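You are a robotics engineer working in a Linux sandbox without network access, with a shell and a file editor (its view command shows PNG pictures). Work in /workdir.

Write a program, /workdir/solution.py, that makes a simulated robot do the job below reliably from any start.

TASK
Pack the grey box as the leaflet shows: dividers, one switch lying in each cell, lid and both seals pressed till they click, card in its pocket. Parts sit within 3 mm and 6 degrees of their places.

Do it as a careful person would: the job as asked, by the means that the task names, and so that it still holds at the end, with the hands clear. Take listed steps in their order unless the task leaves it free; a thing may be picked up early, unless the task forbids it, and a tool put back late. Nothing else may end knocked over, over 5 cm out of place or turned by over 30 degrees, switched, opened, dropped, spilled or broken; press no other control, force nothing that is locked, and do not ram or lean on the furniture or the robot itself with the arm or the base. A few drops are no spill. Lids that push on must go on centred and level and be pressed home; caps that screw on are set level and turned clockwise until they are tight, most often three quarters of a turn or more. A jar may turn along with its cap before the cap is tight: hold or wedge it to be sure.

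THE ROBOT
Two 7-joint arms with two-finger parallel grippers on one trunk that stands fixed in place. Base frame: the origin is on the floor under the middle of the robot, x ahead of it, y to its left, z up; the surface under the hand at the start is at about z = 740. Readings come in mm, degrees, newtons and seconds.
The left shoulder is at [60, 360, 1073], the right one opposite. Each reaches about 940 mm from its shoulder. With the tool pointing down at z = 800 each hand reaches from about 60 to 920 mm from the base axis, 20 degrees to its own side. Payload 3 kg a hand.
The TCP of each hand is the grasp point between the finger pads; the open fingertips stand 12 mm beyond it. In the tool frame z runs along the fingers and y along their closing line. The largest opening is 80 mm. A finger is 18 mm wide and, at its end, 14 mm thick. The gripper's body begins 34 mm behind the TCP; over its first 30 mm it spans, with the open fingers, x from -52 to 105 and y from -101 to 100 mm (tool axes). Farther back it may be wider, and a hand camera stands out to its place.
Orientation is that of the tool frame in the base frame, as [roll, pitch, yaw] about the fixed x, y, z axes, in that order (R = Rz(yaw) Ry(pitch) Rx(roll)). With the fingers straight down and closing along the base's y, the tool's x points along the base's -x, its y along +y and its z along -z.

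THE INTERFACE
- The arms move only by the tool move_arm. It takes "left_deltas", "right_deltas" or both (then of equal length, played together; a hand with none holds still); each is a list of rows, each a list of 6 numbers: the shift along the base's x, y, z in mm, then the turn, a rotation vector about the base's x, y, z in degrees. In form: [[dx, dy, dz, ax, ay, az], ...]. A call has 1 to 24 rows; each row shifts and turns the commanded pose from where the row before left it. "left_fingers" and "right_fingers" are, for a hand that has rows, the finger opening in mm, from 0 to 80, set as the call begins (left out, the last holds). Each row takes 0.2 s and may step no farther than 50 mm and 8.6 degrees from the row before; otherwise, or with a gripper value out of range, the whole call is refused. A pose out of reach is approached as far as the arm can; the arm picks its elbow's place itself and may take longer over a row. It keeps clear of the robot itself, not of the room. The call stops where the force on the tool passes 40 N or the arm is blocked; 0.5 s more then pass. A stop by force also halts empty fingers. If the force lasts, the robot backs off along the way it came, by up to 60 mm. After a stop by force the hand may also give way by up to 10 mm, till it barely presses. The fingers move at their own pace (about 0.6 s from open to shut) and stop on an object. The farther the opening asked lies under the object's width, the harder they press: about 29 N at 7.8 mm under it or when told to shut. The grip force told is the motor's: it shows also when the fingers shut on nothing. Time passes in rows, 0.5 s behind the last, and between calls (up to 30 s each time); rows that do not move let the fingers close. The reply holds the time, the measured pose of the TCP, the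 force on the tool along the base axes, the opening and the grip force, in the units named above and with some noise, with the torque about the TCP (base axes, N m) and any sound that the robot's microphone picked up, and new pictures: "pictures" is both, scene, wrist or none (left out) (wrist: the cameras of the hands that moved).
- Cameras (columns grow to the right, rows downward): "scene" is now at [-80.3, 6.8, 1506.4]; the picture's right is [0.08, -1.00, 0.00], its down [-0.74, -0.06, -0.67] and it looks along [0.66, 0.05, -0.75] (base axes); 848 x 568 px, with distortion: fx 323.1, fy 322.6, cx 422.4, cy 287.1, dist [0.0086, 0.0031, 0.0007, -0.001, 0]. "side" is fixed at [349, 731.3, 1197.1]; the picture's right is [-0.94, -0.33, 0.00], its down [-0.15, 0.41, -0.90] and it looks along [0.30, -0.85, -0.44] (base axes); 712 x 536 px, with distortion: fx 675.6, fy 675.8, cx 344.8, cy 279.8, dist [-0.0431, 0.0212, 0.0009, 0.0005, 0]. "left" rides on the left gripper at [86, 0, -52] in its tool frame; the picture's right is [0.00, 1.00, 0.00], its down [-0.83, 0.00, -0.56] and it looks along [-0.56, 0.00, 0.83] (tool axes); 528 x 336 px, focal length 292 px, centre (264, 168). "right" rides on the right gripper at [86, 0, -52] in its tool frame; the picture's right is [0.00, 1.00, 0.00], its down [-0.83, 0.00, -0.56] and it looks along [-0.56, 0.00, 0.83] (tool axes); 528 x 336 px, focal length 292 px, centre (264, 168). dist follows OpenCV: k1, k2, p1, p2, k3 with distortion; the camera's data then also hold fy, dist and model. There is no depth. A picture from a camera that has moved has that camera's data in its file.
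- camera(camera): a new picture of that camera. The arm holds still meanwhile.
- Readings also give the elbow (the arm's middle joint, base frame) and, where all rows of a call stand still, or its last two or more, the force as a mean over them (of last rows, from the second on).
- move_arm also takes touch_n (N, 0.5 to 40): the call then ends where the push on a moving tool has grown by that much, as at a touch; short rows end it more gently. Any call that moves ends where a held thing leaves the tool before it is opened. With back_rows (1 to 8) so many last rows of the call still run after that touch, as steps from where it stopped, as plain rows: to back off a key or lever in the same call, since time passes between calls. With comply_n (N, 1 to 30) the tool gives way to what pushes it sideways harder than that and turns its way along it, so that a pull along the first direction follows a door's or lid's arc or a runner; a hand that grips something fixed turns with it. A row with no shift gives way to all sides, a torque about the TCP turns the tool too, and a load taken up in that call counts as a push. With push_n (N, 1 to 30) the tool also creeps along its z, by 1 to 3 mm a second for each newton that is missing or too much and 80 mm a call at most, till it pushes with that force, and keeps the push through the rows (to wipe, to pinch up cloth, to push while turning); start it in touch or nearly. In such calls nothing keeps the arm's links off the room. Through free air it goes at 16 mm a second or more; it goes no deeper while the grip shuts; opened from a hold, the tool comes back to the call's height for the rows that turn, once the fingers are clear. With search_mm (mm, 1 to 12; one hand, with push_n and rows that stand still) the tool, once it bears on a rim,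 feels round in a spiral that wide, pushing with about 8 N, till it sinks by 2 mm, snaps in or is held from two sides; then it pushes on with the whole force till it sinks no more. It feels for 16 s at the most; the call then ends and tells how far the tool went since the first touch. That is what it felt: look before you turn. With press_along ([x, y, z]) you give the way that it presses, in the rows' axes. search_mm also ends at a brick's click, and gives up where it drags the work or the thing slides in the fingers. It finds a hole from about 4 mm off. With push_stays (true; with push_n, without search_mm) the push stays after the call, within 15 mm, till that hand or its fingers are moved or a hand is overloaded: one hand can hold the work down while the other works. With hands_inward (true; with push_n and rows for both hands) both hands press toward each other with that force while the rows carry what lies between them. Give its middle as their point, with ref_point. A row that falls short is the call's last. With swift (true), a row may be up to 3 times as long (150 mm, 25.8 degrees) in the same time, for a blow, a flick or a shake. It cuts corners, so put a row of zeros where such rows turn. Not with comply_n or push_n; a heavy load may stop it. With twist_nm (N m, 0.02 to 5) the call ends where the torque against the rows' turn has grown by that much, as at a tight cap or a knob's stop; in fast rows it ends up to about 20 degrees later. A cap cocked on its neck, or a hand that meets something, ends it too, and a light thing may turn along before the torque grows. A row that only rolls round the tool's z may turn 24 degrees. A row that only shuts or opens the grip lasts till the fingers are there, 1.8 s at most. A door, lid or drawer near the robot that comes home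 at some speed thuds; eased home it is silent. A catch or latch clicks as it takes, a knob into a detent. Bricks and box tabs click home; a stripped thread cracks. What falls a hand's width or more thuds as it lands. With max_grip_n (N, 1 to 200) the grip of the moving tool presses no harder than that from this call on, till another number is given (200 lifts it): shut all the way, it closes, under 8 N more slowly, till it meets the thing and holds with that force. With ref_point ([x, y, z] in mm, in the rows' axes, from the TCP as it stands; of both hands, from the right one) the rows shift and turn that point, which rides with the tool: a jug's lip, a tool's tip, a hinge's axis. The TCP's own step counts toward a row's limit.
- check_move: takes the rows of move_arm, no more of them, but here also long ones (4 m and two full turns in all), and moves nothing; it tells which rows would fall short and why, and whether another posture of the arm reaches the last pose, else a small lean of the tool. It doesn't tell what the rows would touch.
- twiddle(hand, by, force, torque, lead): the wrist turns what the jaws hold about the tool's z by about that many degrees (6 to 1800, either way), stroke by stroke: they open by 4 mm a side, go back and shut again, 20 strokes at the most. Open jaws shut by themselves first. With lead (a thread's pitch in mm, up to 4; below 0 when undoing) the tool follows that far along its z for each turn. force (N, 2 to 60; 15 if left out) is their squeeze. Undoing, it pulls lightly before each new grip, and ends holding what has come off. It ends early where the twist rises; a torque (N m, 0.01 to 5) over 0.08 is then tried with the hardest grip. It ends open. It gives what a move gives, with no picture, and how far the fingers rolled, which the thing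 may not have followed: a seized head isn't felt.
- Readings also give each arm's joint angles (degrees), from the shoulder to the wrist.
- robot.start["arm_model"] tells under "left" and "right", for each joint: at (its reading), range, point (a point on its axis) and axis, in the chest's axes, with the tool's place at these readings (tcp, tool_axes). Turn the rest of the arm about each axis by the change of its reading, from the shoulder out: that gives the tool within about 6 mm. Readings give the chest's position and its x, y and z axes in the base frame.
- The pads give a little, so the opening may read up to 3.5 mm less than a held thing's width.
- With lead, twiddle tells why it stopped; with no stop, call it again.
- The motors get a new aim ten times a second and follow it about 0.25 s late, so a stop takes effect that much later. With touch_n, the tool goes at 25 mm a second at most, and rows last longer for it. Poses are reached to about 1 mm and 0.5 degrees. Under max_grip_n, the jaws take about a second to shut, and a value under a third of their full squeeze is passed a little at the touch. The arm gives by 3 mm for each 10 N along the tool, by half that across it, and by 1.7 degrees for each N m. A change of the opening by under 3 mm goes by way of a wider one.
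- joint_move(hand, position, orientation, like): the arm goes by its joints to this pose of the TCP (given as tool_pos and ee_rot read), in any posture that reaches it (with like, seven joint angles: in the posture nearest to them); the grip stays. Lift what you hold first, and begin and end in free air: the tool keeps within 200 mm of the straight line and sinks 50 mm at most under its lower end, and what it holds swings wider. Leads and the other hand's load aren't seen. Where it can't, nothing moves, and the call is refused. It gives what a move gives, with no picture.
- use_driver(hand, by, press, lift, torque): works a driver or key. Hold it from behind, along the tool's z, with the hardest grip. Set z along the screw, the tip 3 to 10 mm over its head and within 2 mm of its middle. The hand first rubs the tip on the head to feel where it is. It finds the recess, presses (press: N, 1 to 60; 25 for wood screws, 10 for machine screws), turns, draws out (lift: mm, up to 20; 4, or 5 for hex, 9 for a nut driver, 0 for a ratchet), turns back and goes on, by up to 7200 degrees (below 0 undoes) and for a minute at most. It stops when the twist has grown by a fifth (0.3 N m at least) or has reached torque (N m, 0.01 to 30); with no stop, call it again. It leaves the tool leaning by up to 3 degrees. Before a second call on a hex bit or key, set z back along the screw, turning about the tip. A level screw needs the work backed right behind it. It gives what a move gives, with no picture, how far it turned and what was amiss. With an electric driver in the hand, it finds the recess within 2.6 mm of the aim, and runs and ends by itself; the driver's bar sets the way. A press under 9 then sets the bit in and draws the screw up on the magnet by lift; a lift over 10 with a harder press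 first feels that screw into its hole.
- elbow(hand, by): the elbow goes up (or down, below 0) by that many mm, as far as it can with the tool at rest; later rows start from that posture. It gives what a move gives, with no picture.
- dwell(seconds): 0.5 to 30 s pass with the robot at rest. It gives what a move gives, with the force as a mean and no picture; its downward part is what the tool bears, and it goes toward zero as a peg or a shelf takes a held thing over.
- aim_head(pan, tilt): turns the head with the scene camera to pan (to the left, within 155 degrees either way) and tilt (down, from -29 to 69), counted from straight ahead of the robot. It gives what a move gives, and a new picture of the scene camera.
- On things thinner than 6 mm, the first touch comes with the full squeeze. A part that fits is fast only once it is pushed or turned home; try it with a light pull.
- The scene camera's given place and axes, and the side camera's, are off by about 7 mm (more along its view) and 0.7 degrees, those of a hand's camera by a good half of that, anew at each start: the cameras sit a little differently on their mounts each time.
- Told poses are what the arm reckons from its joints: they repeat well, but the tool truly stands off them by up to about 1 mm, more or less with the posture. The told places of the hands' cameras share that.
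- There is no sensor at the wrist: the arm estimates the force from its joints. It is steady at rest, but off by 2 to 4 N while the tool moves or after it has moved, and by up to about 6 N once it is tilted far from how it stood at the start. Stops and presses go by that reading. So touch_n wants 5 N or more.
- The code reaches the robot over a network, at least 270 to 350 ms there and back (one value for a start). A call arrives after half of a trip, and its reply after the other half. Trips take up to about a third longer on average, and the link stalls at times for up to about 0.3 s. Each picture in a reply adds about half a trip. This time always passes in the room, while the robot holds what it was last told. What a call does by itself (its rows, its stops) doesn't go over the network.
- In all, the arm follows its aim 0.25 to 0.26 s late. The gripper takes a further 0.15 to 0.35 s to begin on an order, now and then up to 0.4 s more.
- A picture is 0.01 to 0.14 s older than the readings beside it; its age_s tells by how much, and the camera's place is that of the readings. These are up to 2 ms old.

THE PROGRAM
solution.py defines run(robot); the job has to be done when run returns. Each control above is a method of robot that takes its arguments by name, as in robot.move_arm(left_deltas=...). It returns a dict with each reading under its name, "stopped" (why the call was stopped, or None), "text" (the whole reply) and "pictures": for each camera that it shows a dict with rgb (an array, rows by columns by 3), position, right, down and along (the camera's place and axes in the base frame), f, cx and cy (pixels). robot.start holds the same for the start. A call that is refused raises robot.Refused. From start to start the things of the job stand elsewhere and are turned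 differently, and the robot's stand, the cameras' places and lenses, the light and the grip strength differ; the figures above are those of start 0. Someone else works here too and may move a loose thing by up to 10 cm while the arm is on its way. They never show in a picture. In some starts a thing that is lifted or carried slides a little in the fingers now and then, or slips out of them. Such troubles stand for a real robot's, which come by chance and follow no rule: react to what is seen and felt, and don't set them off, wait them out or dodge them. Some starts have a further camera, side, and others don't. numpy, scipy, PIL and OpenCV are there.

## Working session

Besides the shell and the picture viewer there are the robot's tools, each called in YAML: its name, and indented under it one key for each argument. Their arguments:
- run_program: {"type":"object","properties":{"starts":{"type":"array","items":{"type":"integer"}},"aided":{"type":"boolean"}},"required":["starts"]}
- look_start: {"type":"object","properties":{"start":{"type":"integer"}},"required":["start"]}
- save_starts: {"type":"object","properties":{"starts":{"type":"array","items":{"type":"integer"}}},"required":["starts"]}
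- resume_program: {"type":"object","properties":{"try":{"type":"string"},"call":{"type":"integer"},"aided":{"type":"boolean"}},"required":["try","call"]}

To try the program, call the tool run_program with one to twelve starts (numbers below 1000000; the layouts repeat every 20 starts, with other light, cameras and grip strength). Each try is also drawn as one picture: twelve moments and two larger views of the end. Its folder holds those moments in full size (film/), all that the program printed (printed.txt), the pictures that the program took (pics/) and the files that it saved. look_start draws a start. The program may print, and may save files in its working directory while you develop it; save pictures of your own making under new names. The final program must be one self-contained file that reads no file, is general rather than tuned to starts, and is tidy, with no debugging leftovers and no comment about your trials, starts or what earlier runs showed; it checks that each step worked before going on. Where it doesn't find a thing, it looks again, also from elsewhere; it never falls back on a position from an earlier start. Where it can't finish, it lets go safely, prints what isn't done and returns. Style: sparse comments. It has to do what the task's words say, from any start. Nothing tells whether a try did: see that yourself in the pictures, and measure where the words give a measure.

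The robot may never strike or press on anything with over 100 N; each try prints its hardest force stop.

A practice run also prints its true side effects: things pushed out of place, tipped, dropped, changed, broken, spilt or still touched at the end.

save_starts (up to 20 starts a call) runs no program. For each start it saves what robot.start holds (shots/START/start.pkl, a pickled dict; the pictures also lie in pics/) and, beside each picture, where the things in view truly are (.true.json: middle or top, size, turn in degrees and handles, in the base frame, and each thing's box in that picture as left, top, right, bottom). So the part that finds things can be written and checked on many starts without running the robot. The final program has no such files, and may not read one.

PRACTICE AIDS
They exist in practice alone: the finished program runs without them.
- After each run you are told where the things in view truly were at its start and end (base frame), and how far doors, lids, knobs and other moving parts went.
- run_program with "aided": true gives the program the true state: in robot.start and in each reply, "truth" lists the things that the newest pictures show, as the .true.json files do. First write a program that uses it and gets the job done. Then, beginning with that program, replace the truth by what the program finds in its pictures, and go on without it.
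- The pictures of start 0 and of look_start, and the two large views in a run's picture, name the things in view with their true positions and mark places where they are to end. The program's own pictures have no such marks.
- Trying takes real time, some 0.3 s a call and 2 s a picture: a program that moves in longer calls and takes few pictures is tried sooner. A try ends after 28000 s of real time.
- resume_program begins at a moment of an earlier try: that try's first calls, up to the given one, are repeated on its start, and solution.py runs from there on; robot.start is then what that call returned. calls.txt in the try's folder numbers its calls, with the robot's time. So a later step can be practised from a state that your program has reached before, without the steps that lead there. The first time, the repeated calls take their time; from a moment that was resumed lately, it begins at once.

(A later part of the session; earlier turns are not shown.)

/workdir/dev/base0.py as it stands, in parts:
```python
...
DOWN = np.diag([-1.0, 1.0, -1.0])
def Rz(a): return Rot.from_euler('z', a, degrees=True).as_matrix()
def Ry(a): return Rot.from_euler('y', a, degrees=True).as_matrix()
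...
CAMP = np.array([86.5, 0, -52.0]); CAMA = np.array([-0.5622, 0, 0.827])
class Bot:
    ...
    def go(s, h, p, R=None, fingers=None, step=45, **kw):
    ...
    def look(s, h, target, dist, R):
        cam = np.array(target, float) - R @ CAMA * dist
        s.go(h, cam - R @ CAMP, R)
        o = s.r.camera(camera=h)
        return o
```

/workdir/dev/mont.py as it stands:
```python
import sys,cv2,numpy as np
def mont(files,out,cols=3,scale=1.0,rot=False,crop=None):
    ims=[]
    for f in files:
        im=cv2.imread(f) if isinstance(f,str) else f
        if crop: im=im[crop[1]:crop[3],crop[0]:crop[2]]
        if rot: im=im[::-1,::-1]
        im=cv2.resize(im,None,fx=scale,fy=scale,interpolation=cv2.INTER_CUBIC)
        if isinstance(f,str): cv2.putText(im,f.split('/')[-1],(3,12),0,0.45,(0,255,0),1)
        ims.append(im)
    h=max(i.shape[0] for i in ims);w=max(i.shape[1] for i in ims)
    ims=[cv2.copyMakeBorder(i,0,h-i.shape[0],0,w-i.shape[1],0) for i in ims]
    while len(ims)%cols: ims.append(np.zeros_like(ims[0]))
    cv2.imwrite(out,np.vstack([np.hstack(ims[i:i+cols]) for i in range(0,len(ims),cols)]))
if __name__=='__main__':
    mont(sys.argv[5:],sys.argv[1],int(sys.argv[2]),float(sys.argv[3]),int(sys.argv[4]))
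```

View /workdir/pics/a.png

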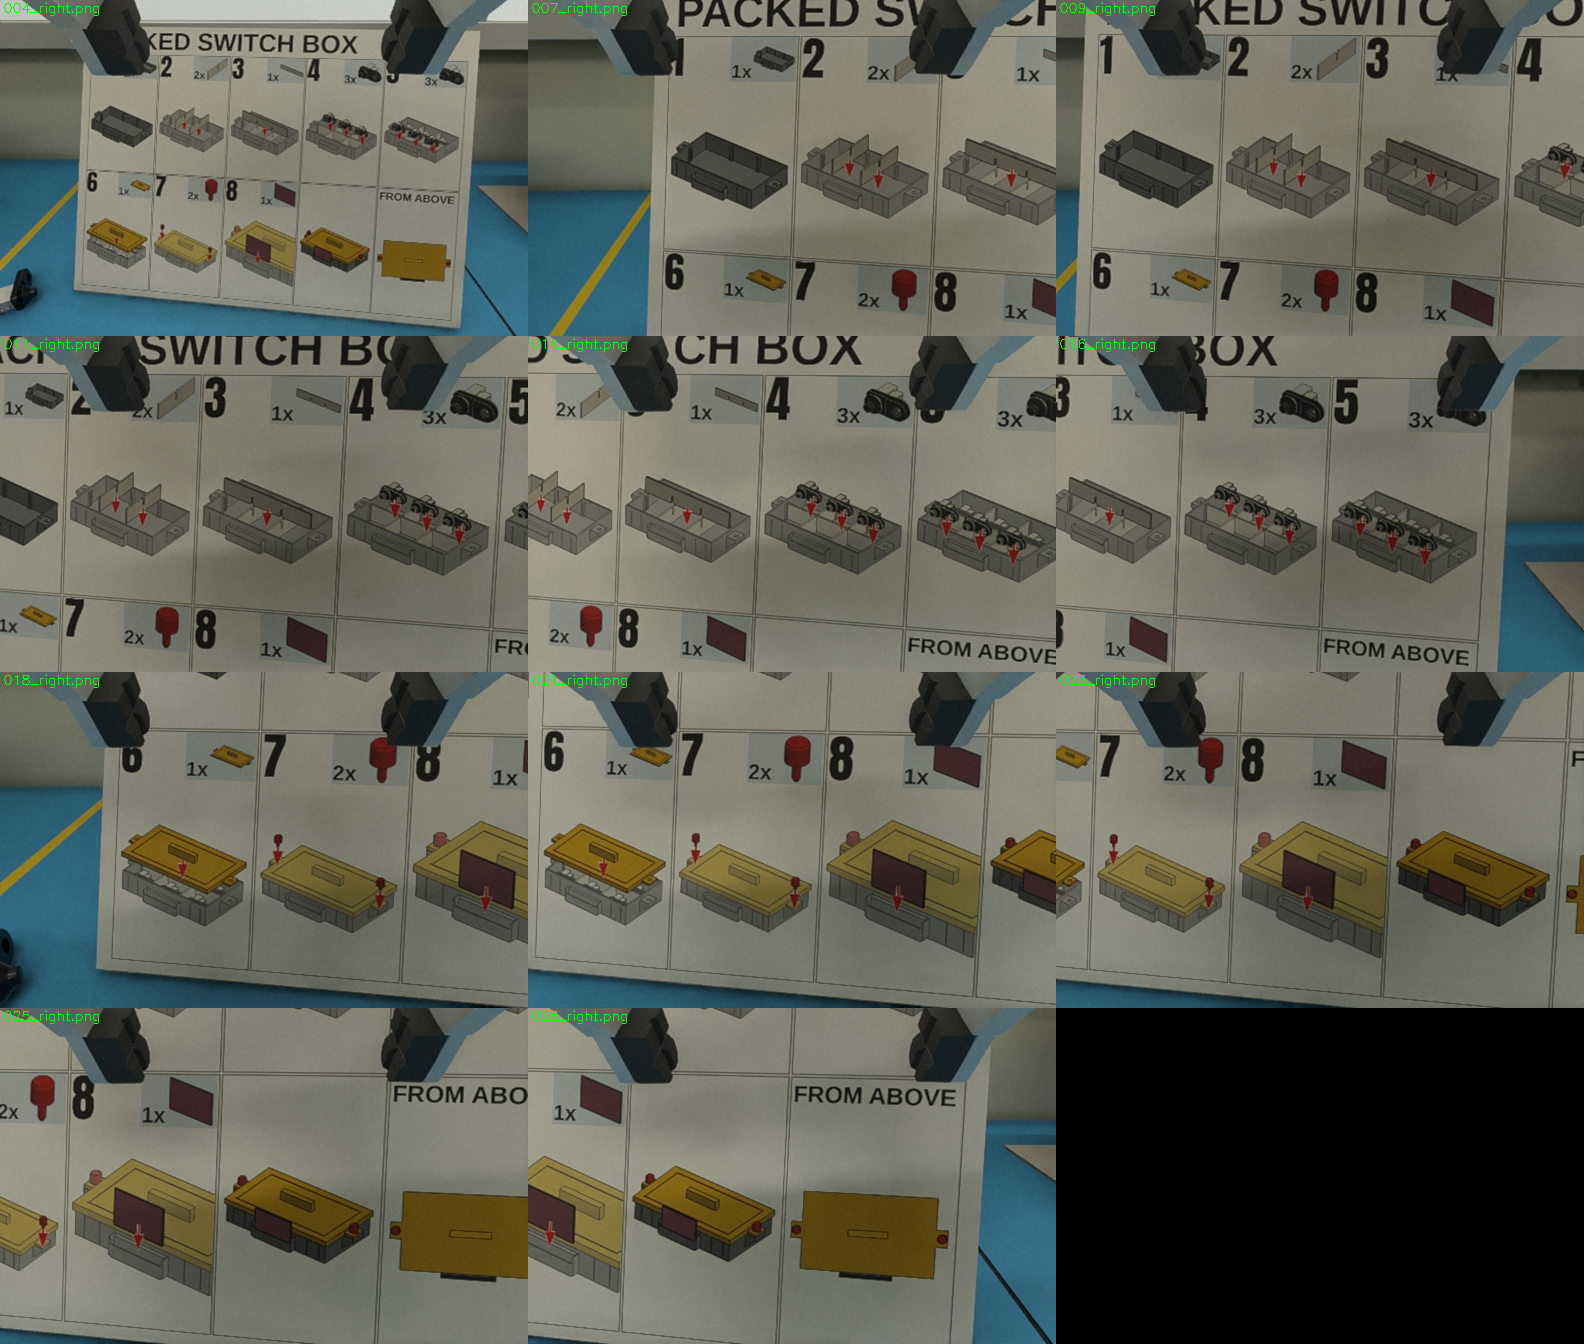

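```bash
cd /workdir; cat > dev/cam.py <<'EOF'
import json,numpy as np,cv2
def load(p):
    d=json.load(open(p.replace('.png','.json')))
    d={k:(np.array(v,float) if isinstance(v,list) else v) for k,v in d.items()}
    d['rgb']=cv2.imread(p)[:,:,::-1].copy(); return d
def ray(c,u,v):
    d=c['along']+c['right']*(u-c['cx'])/c['f']+c['down']*(v-c['cy'])/c.get('fy',c['f']); return d/np.linalg.norm(d)
def onz(c,u,v,z):
    d=ray(c,u,v); return c['position']+d*(z-c['position'][2])/d[2]
def tri(obs):
    A=np.zeros((3,3));b=np.zeros(3)
    for c,u,v in obs:
        d=ray(c,u,v);M=np.eye(3)-np.outer(d,d);A+=M;b+=M@c['position']
    return np.linalg.solve(A,b)
def proj(c,P):
    q=np.asarray(P,float)-c['position'];z=q@c['along']
    return np.stack([c['cx']+c['f']*(q@c['right'])/z,c['cy']+c.get('fy',c['f'])*(q@c['down'])/z],-1)
EOF
cd dev; python3 -c "
from cam import *
a=load('../runs/003_start14/pics/014_right.png');b=load('../runs/003_start14/pics/016_right.png');c=load('../runs/003_start14/pics/011_right.png');d=load('../runs/003_start14/pics/009_right.png')
f=lambda x,y:(527-x%528,335-y%336)
print(tri([(a,*f(842,530)),(b,*f(1259,538)),(c,*f(427,533))]))
print(tri([(a,*f(980,550)),(b,*f(1392,551))]))
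print(tri([(a,*f(687,524)),(c,*f(267,526)),(d,*f(1431,186))]))
print(tri([(c,*f(143,526)),(d,*f(1301,188))]))
a=load('../runs/003_start14/pics/018_right.png');b=load('../runs/003_start14/pics/023_right.png')
print(tri([(a,*f(486,913)),(b,*f(1308,912))]))
"
```

```text
[ 794.87588377 -116.91425422  908.36454611]
[ 785.19975806 -186.27132138  904.72150268]
[803.13634458 -31.68208338 908.5041885 ]
[809.66820033  40.60525167 903.42641989]
[734.31157352 -25.10011216 787.74215034]
```

```bash
cd /workdir; cat dev/base0.py > solution.py; cat >> solution.py <<'EOF'
def run(robot):
    b = Bot(robot)
    b.go('left', [450, 400, 1050])
    R = Rz(-6) @ Ry(-58) @ DOWN
    b.go('right', [680, -32, 1080], R)
    for t in ([812, 55, 915], [805, -32, 915], [797, -117, 915], [787, -190, 911]):
        d = R @ np.array([-0.3, 0, 1.0]) * 76
        b.go('right', np.array(t) - d - R @ CAMP, R)
        robot.camera(camera='right')
    b.go('right', [650, -100, 1050], R)
    b.go('right', [550, 0, 950], DOWN)
    box = np.array([500, 6, 770.])
    b.look('right', box, 170, DOWN)
    b.look('right', box + [-60, 0, 0], 120, DOWN)
    b.look('right', box + [0, -100, 0], 120, DOWN)
    b.look('right', box + [40, -32, 0], 120, DOWN)
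    Rv = Ry(34) @ DOWN
    b.look('right', box, 170, Rv)
    b.look('right', box + [-60, 0, 0], 135, Rv)
    b.look('right', box + [0, -100, 0], 135, Rv)
    b.go('right', [500, 6, 850], DOWN)
    for dx, dy in ((-62, 0), (0, -110), (50, -32)):
        b.go('right', box + [dx + 70, dy, 35], DOWN)
        robot.camera(camera='right')
    b.go('right', [500, 6, 870], DOWN)
    R = Rz(90) @ DOWN
    b.look('right', box, 190, R)
    b.look('right', box + [0, -100, 0], 125, R)
    b.look('right', box + [-62, -20, 0], 125, R)
    b.look('right', [350, -98, 765], 170, R)
    b.look('right', [350, -98, 765], 170, Rz(45) @ DOWN)
    b.look('right', [350, -98, 765], 170, DOWN)
    b.look('right', [305, -98, 765], 135, DOWN)
    b.look('right', [403, -98, 765], 135, DOWN)
    b.look('right', [350, -98, 765], 170, Rv)
    b.go('right', [450, -300, 950], DOWN)
    sw = np.array([547, 179, 751.])
    b.go('left', [500, 200, 950], DOWN)
    for a in (59, -31, -121, -180):
        b.look('left', sw, 125, Rz(a) @ DOWN)
    b.go('left', [500, 200, 900], Rz(-90) @ DOWN)
    b.look('left', sw, 140, Rz(-31) @ Rv)
    b.go('left', sw + Rz(-31) @ [75, 0, 45], Rz(-31) @ DOWN)
    robot.camera(camera='left')
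    b.go('left', [600, 100, 850], Rz(-60) @ DOWN)
    b.look('left', [658, 32, 755], 120, Rz(-90) @ DOWN)
    b.look('left', [658, 32, 755], 130, Rz(-90) @ Ry(-25) @ DOWN)
    b.go('left', [400, 200, 900], DOWN)
    lid = np.array([326, 203, 750.])
    b.look('left', lid, 170, DOWN)
    b.look('left', lid, 170, Rv)
    b.look('left', lid + [0, 100, 0], 120, Rz(-90) @ DOWN)
    b.look('left', lid + [-60, 60, 0], 130, Ry(-40) @ DOWN)
EOF
```

```text
(no output)
```

run_program:
  starts: [14]

```text
start 14: the program ran to its end; ended at 114 s after 81 calls; force stops 0; side effects: none; picture: runs/004_start14/film.png
truly, at the start (base frame, mm): grey returnable box middle [500.0, 6.0, 760.0], turned -90.0 degrees; short divider middle [369.0, -98.0, 759.0], turned -90.0 degrees; short divider middle [335.0, -98.0, 759.0], turned -90.0 degrees; long divider middle [403.0, -98.0, 759.0], turned -90.0 degrees; finished switch middle [462.0, 239.0, 751.0], turned 124.0 degrees; finished switch middle [323.0, 33.0, 751.0], turned 122.0 degrees; finished switch middle [463.0, 164.0, 751.0], turned 175.0 degrees; finished switch middle [729.0, 248.0, 751.0], turned 27.0 degrees; finished switch middle [610.0, 284.0, 751.0], turned 146.0 degrees; finished switch middle [547.0, 179.0, 751.0], turned 59.0 degrees; pink kanban card middle [300.0, -98.0, 768.0], turned -90.0 degrees; yellow box lid middle [326.0, 203.0, 753.0], turned 92.0 degrees; red push seal middle [590.0, -14.0, 752.0], turned 28.0 degrees; red push seal middle [658.0, 32.0, 752.0], turned -73.0 degrees; white glide track middle [538.0, 373.0, 759.0], turned -90.0 degrees; leaflet middle [809.0, -32.0, 873.0], turned -96.0 degrees
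truly, at the end (base frame, mm): grey returnable box middle [500.0, 6.0, 760.0], turned -90.0 degrees; short divider middle [369.0, -98.0, 759.0], turned -90.0 degrees; short divider middle [335.0, -98.0, 759.0], turned -90.0 degrees; long divider middle [403.0, -98.0, 759.0], turned -90.0 degrees; finished switch middle [462.0, 239.0, 751.0], turned 124.0 degrees; finished switch middle [323.0, 33.0, 751.0], turned 122.0 degrees; finished switch middle [463.0, 164.0, 751.0], turned 175.0 degrees; finished switch middle [729.0, 248.0, 751.0], turned 27.0 degrees; finished switch middle [610.0, 284.0, 751.0], turned 146.0 degrees; finished switch middle [547.0, 179.0, 751.0], turned 59.0 degrees; pink kanban card middle [300.0, -98.0, 768.0], turned -90.0 degrees; yellow box lid middle [326.0, 203.0, 753.0], turned 92.0 degrees; red push seal middle [590.0, -14.0, 752.0], turned 28.0 degrees; red push seal middle [658.0, 32.0, 752.0], turned -73.0 degrees; steel pipe clip middle [310.0, 378.0, 753.0], turned -97.0 degrees; small yellow bin middle [388.0, 378.0, 761.0], turned 3.0 degrees
truly, parts that move: second cover tip slides from 0 (shut) to 4 (open) mm: 0 at the start, 0 to 0 on the way, 0 at the end
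```

```bash
cd /workdir; F=($(ls runs/004_start14/pics/*.png | tail -n +5)); echo ${#F[@]} ${F[@]##*/}; python3 dev/mont.py pics/a.png 2 1.6 1 ${F[@]:0:4};  python3 dev/mont.py pics/b.png 3 1.1 1 ${F[@]:4:12}; python3 dev/mont.py pics/c.png 3 1.1 1 ${F[@]:16:9};python3 dev/mont.py pics/d.png 3 1.1 1 ${F[@]:23:12}
```

```text
35 005_right.png 007_right.png 009_right.png 012_right.png 017_right.png 019_right.png 021_right.png 024_right.png 026_right.png 028_right.png 031_right.png 034_right.png 037_right.png 039_right.png 043_right.png 045_right.png 047_right.png 050_right.png 052_right.png 055_right.png 057_right.png 059_right.png 062_right.png 067_left.png 070_left.png 072_left.png 075_left.png 079_left.png 081_left.png 085_left.png 087_left.png 091_left.png 093_left.png 096_left.png 098_left.png
```

View /workdir/pics/a.png

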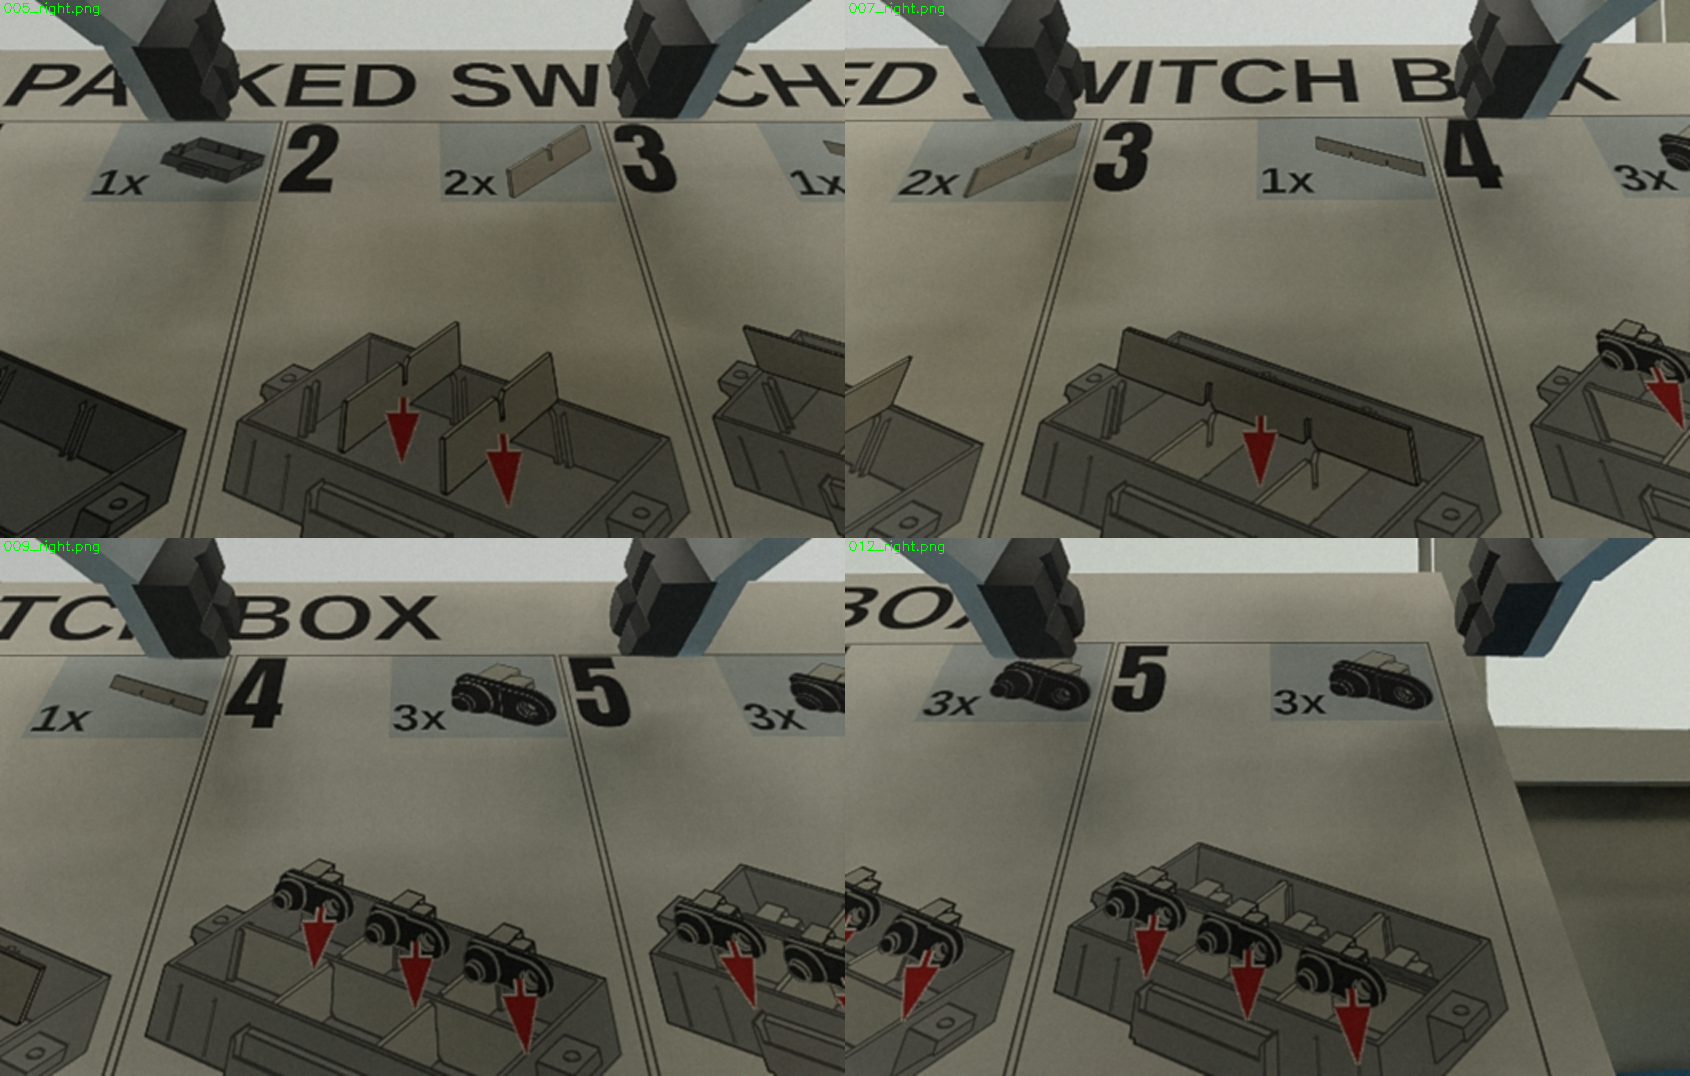

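View /workdir/pics/b.png

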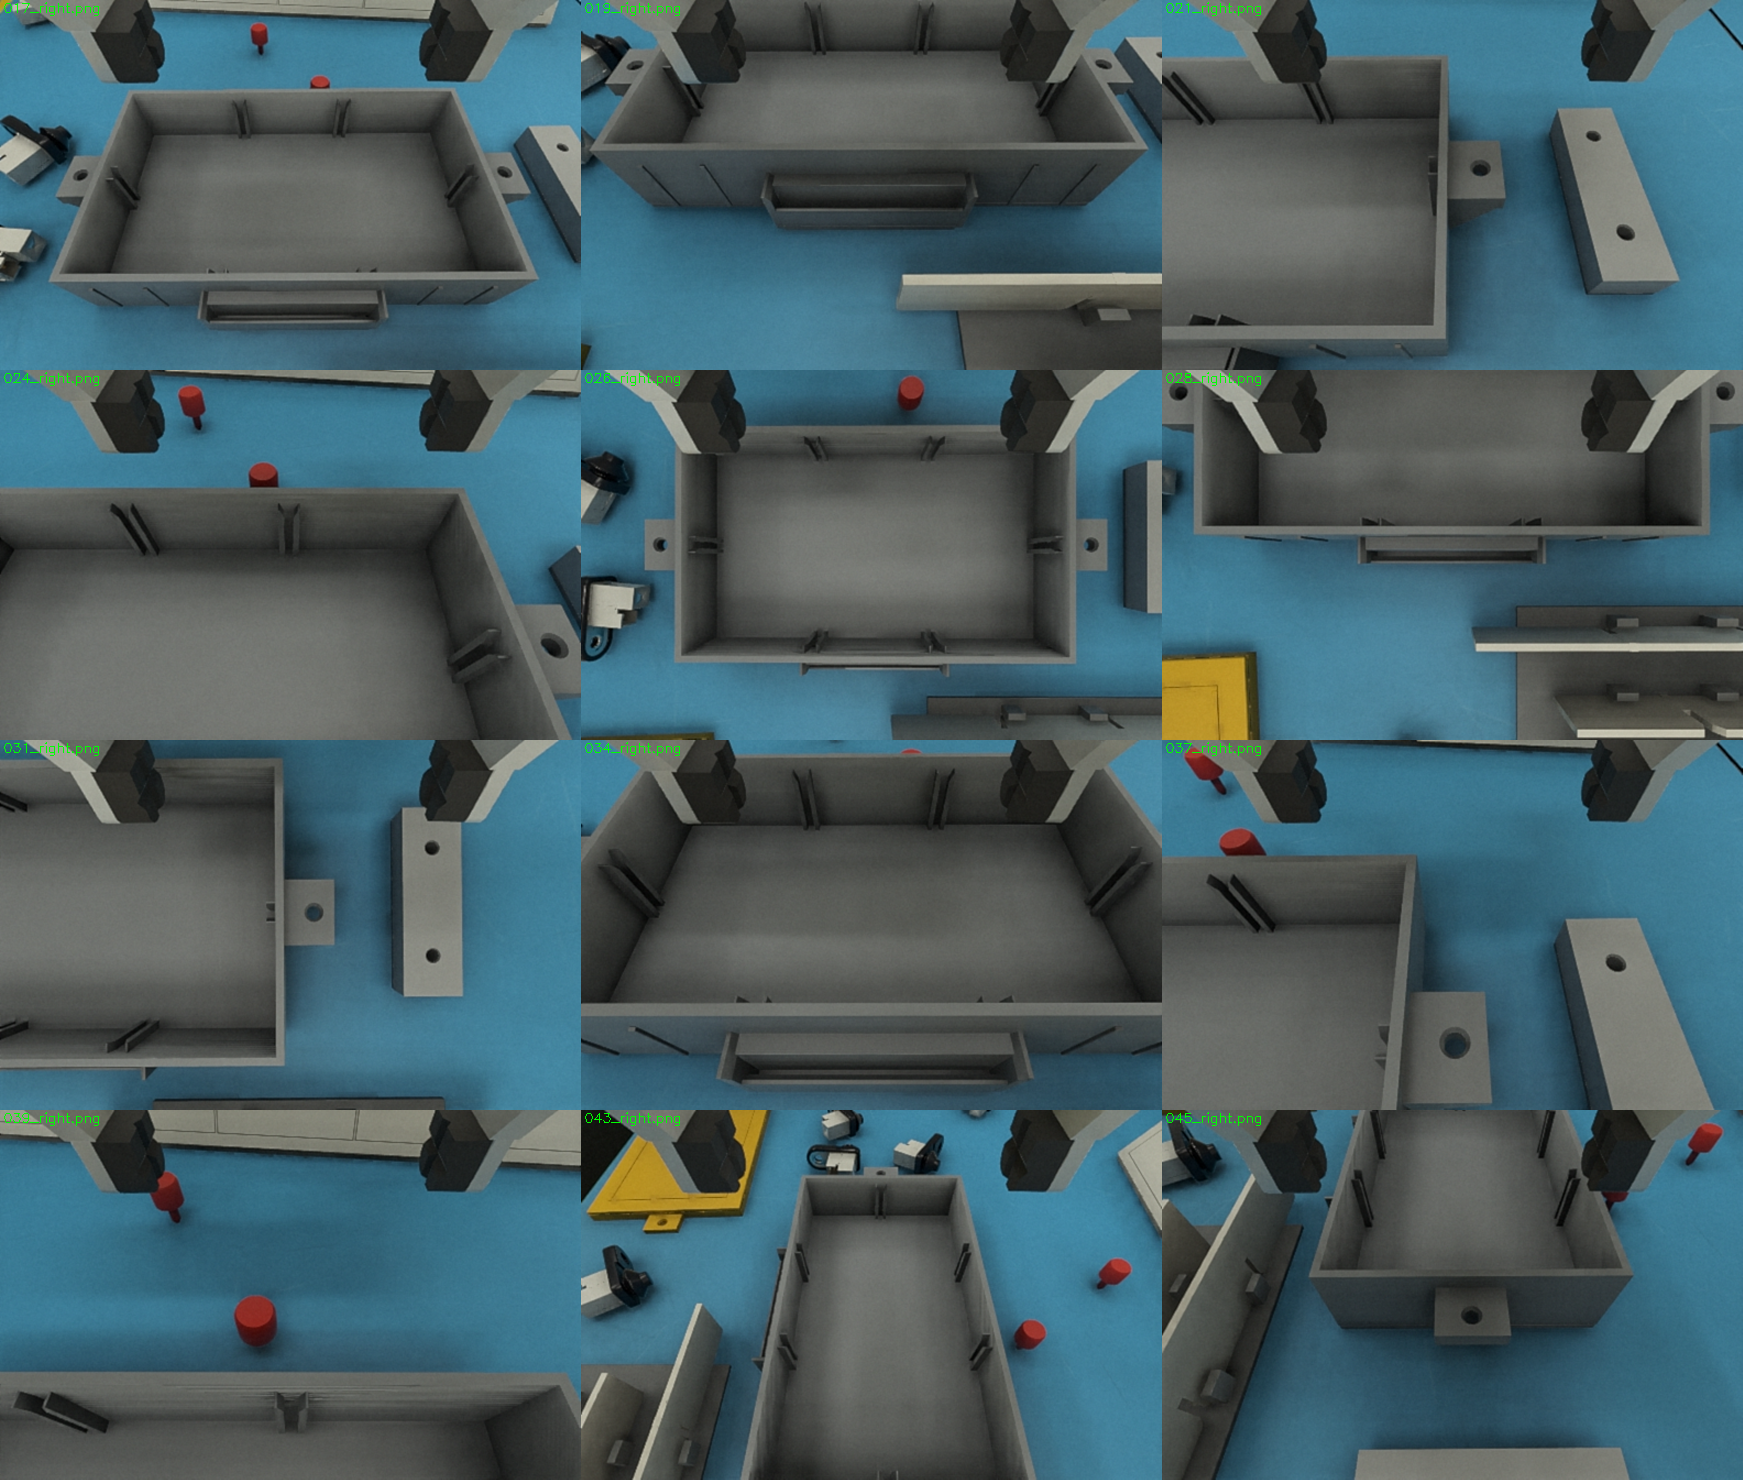

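View /workdir/pics/c.png

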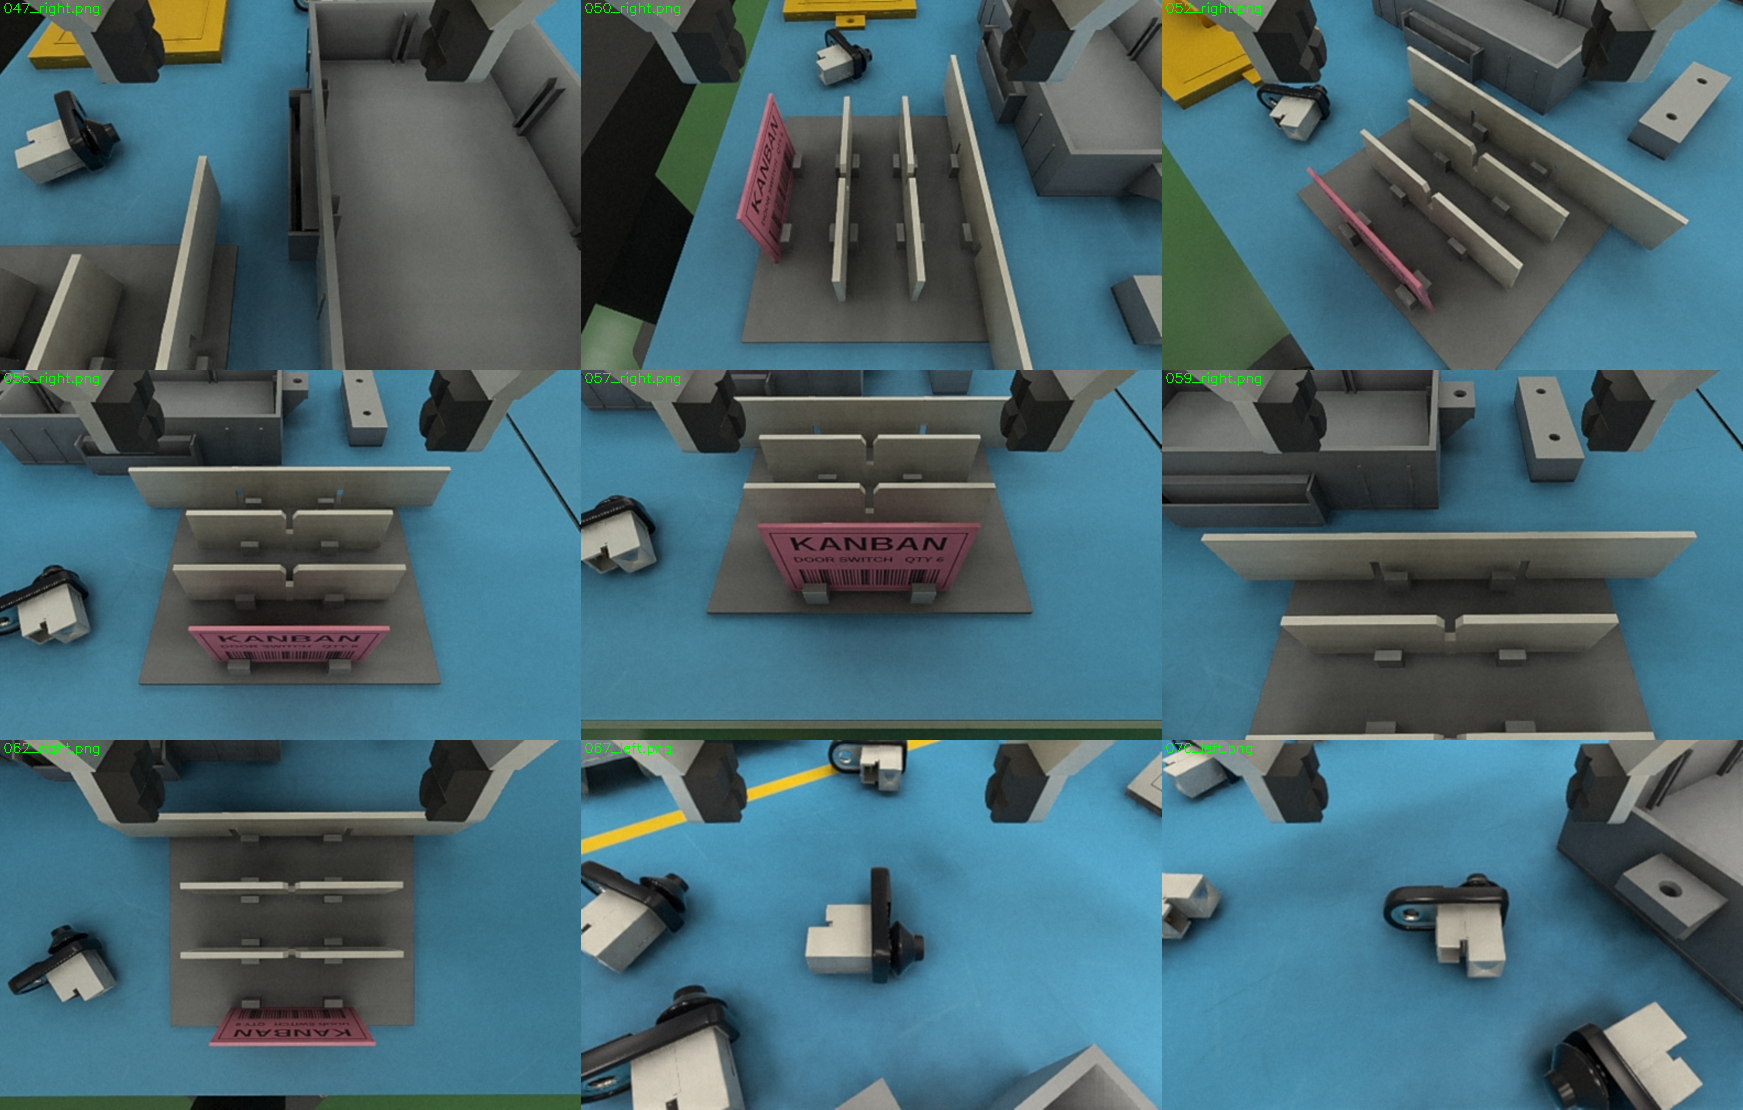

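View /workdir/pics/d.png

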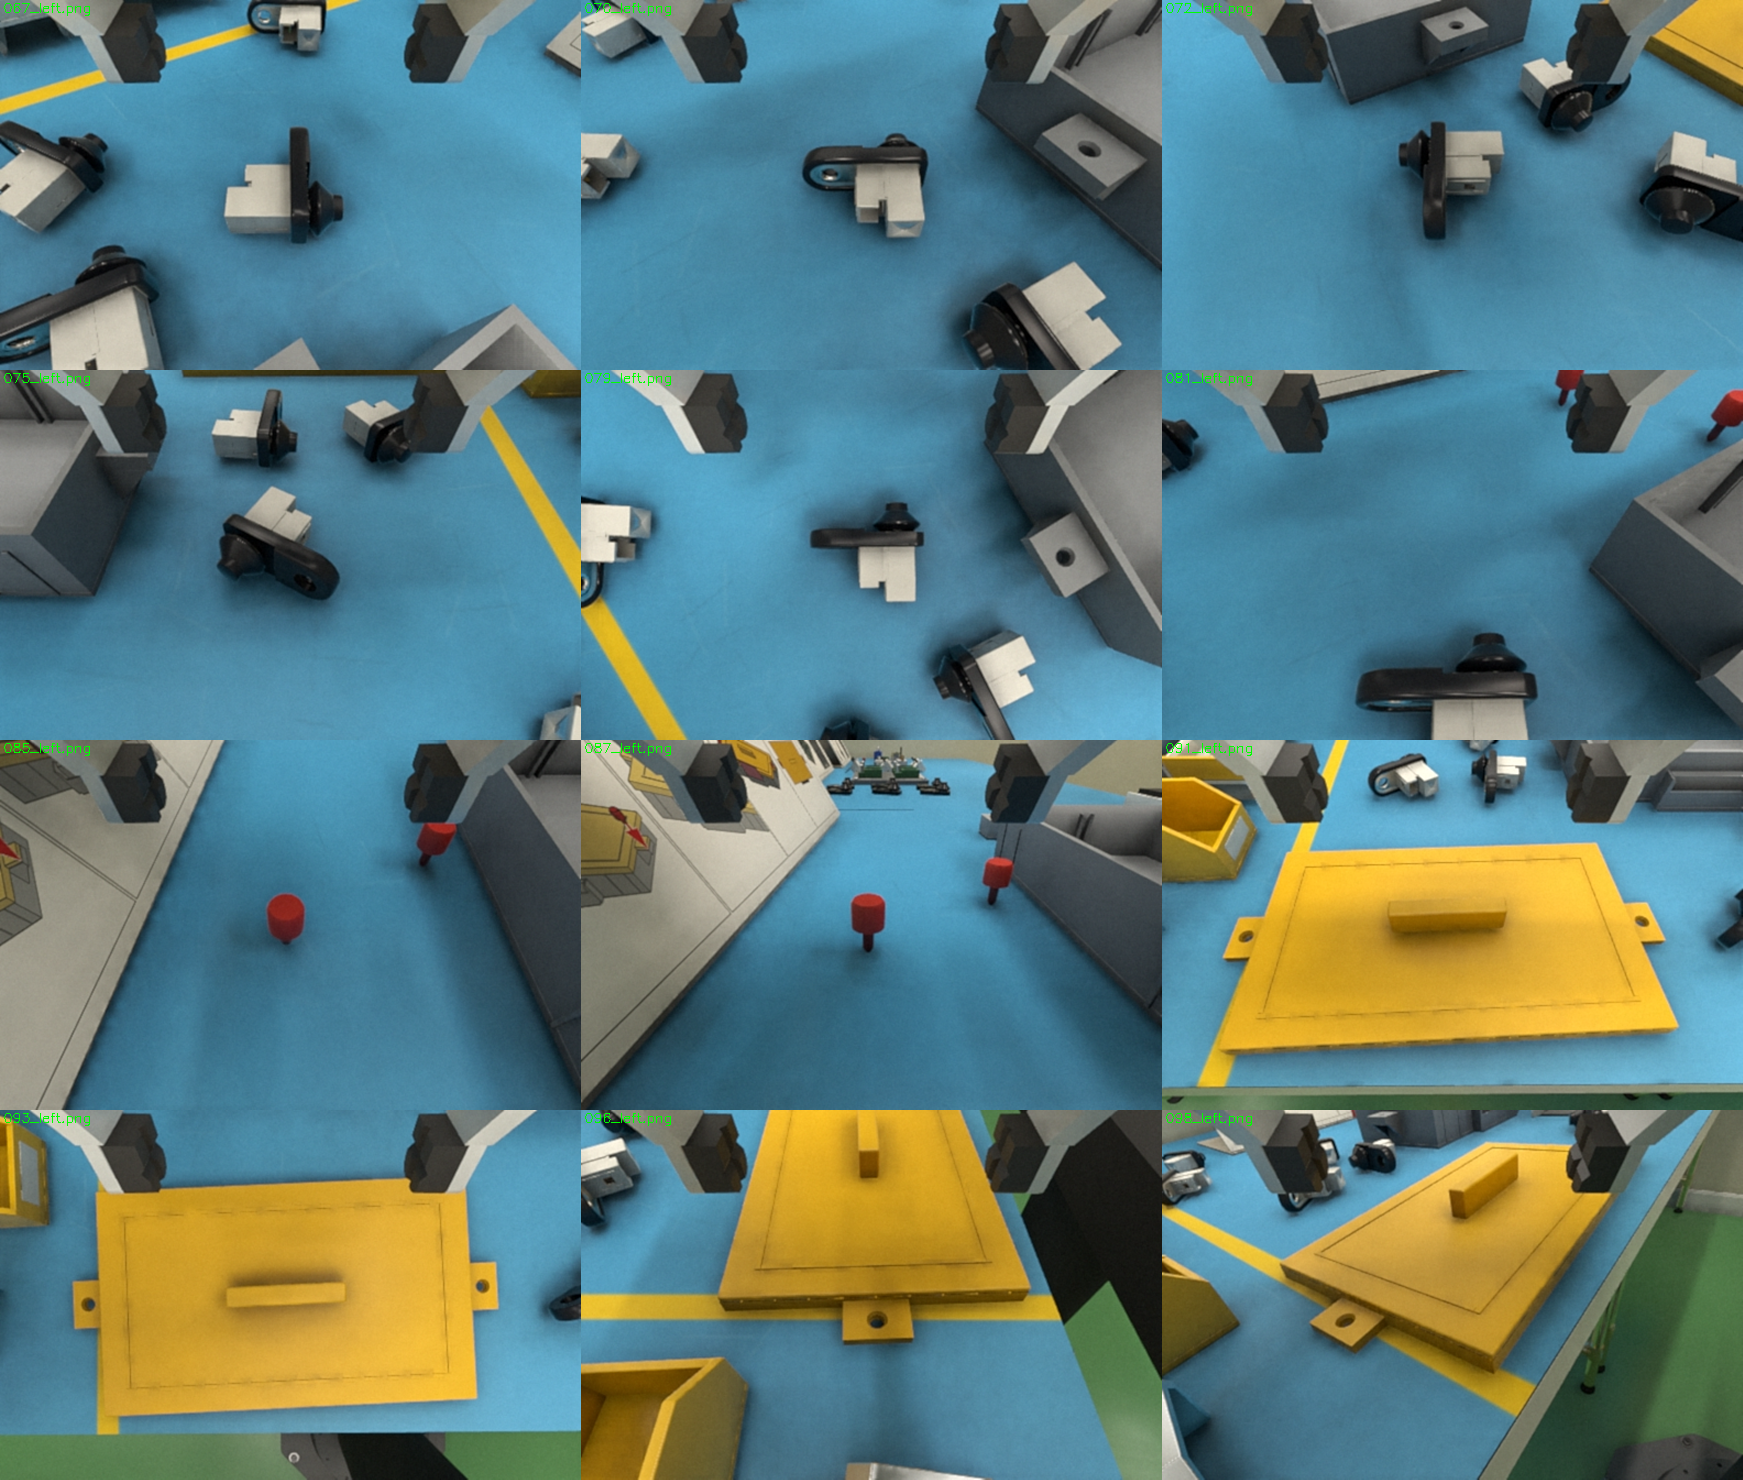

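```bash
cd /workdir
python3 -c "
import pickle,numpy as np,cv2
np.set_printoptions(precision=4,suppress=True,linewidth=200)
ims=[]
for s in range(20):
    st=pickle.load(open(f'shots/{s}/start.pkl','rb'))
    for h in ('left','right'):
        m=st['arm_model'][h];R=np.array(m['tool_axes']).T;p=np.array(m['tcp'])+[0,0,1073];c=st['pictures'][h]
        if s<8: print(s,h,(R.T@(c['position']-p)).round(2),(R.T@(c['position']-st[h+'_tool_pos'])).round(2),R.T@c['along'],R.T@c['right'],c['f'],c.keys() if s==0 else '')
        if h=='left': ims.append(c['rgb'][230:,40:490])
cv2.imwrite('pics/a.png',np.vstack([np.hstack(ims[i*3:i*3+3]) for i in range(6)])[:,:,::-1])
im=cv2.imread('runs/004_start14/pics/079_left.png');im2=cv2.imread('runs/004_start14/pics/043_right.png')
cv2.imwrite('pics/b.png',cv2.resize(np.vstack([np.hstack([i[245:,60:190],i[245:,345:490]]) for i in (im,im2)]),None,fx=5,fy=5,interpolation=cv2.INTER_CUBIC))
"
```

```text
0 left [ 86.65   0.74 -51.98] [ 86.55   0.64 -52.08] [-0.5615 -0.      0.8275] [-0.0015  1.     -0.0009] 292.5 dict_keys(['position', 'right', 'down', 'along', 'f', 'cx', 'cy', 'age_s', 'rgb'])
0 right [ 87.14   0.52 -52.4 ] [ 87.24   0.42 -52.4 ] [-0.5612 -0.0002  0.8276] [-0.0014  1.     -0.0007] 292.5 dict_keys(['position', 'right', 'down', 'along', 'f', 'cx', 'cy', 'age_s', 'rgb'])
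1 left [ 85.74   0.05 -52.  ] [ 85.64  -0.25 -52.  ] [-0.5623  0.0006  0.8269] [ 0.0006  1.     -0.0004] 292.5 
1 right [ 85.56   0.29 -52.4 ] [ 85.66   0.19 -52.4 ] [-0.5626  0.001   0.8267] [ 0.0009  1.     -0.0005] 292.5 
2 left [ 86.07   0.59 -51.95] [ 85.97   0.49 -51.85] [-0.5629 -0.      0.8265] [0.0009 1.     0.0007] 292.5 
2 right [ 85.86   0.73 -52.26] [ 86.06   0.73 -52.16] [-0.5627  0.0002  0.8266] [0.0009 1.     0.0004] 292.5 
3 left [ 86.72   0.55 -51.97] [ 87.02   0.35 -52.07] [-0.5629 -0.0001  0.8266] [0.0008 1.     0.0008] 292.5 
3 right [ 86.69   0.23 -52.21] [ 86.79   0.03 -52.31] [-0.5628  0.0002  0.8267] [0.0012 1.     0.0006] 292.5 
4 left [ 85.81   0.26 -51.75] [ 85.81   0.06 -51.85] [-0.5624  0.0007  0.8269] [0.0022 1.     0.0006] 292.5 
4 right [ 85.79   0.51 -52.02] [ 85.79   0.31 -52.12] [-0.5624  0.0004  0.8268] [0.0021 1.     0.0007] 292.5 
5 left [ 86.1   -0.34 -52.  ] [ 86.    -0.54 -51.9 ] [-0.5631  0.0008  0.8264] [ 0.0003  1.     -0.0007] 292.5 
5 right [ 85.75  -0.04 -52.19] [ 85.95  -0.34 -52.19] [-0.5631  0.0003  0.8264] [ 0.0002  1.     -0.0003] 292.5 
6 left [ 86.32   0.83 -51.97] [ 86.12   0.53 -51.97] [-0.5623  0.0002  0.827 ] [ 0.0004  1.     -0.0002] 292.5 
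6 right [ 86.5    0.65 -52.2 ] [ 86.8    0.55 -52.2 ] [-0.5621  0.0001  0.827 ] [0.0004 1.     0.0001] 292.5 
7 left [ 86.88   0.04 -51.93] [ 86.68  -0.16 -51.93] [-0.5621 -0.0002  0.827 ] [0.0007 1.     0.0007] 292.5 
7 right [ 86.7   -0.39 -52.19] [ 86.9   -0.59 -52.19] [-0.5623 -0.0002  0.827 ] [0.0006 1.     0.0006] 292.5 
```

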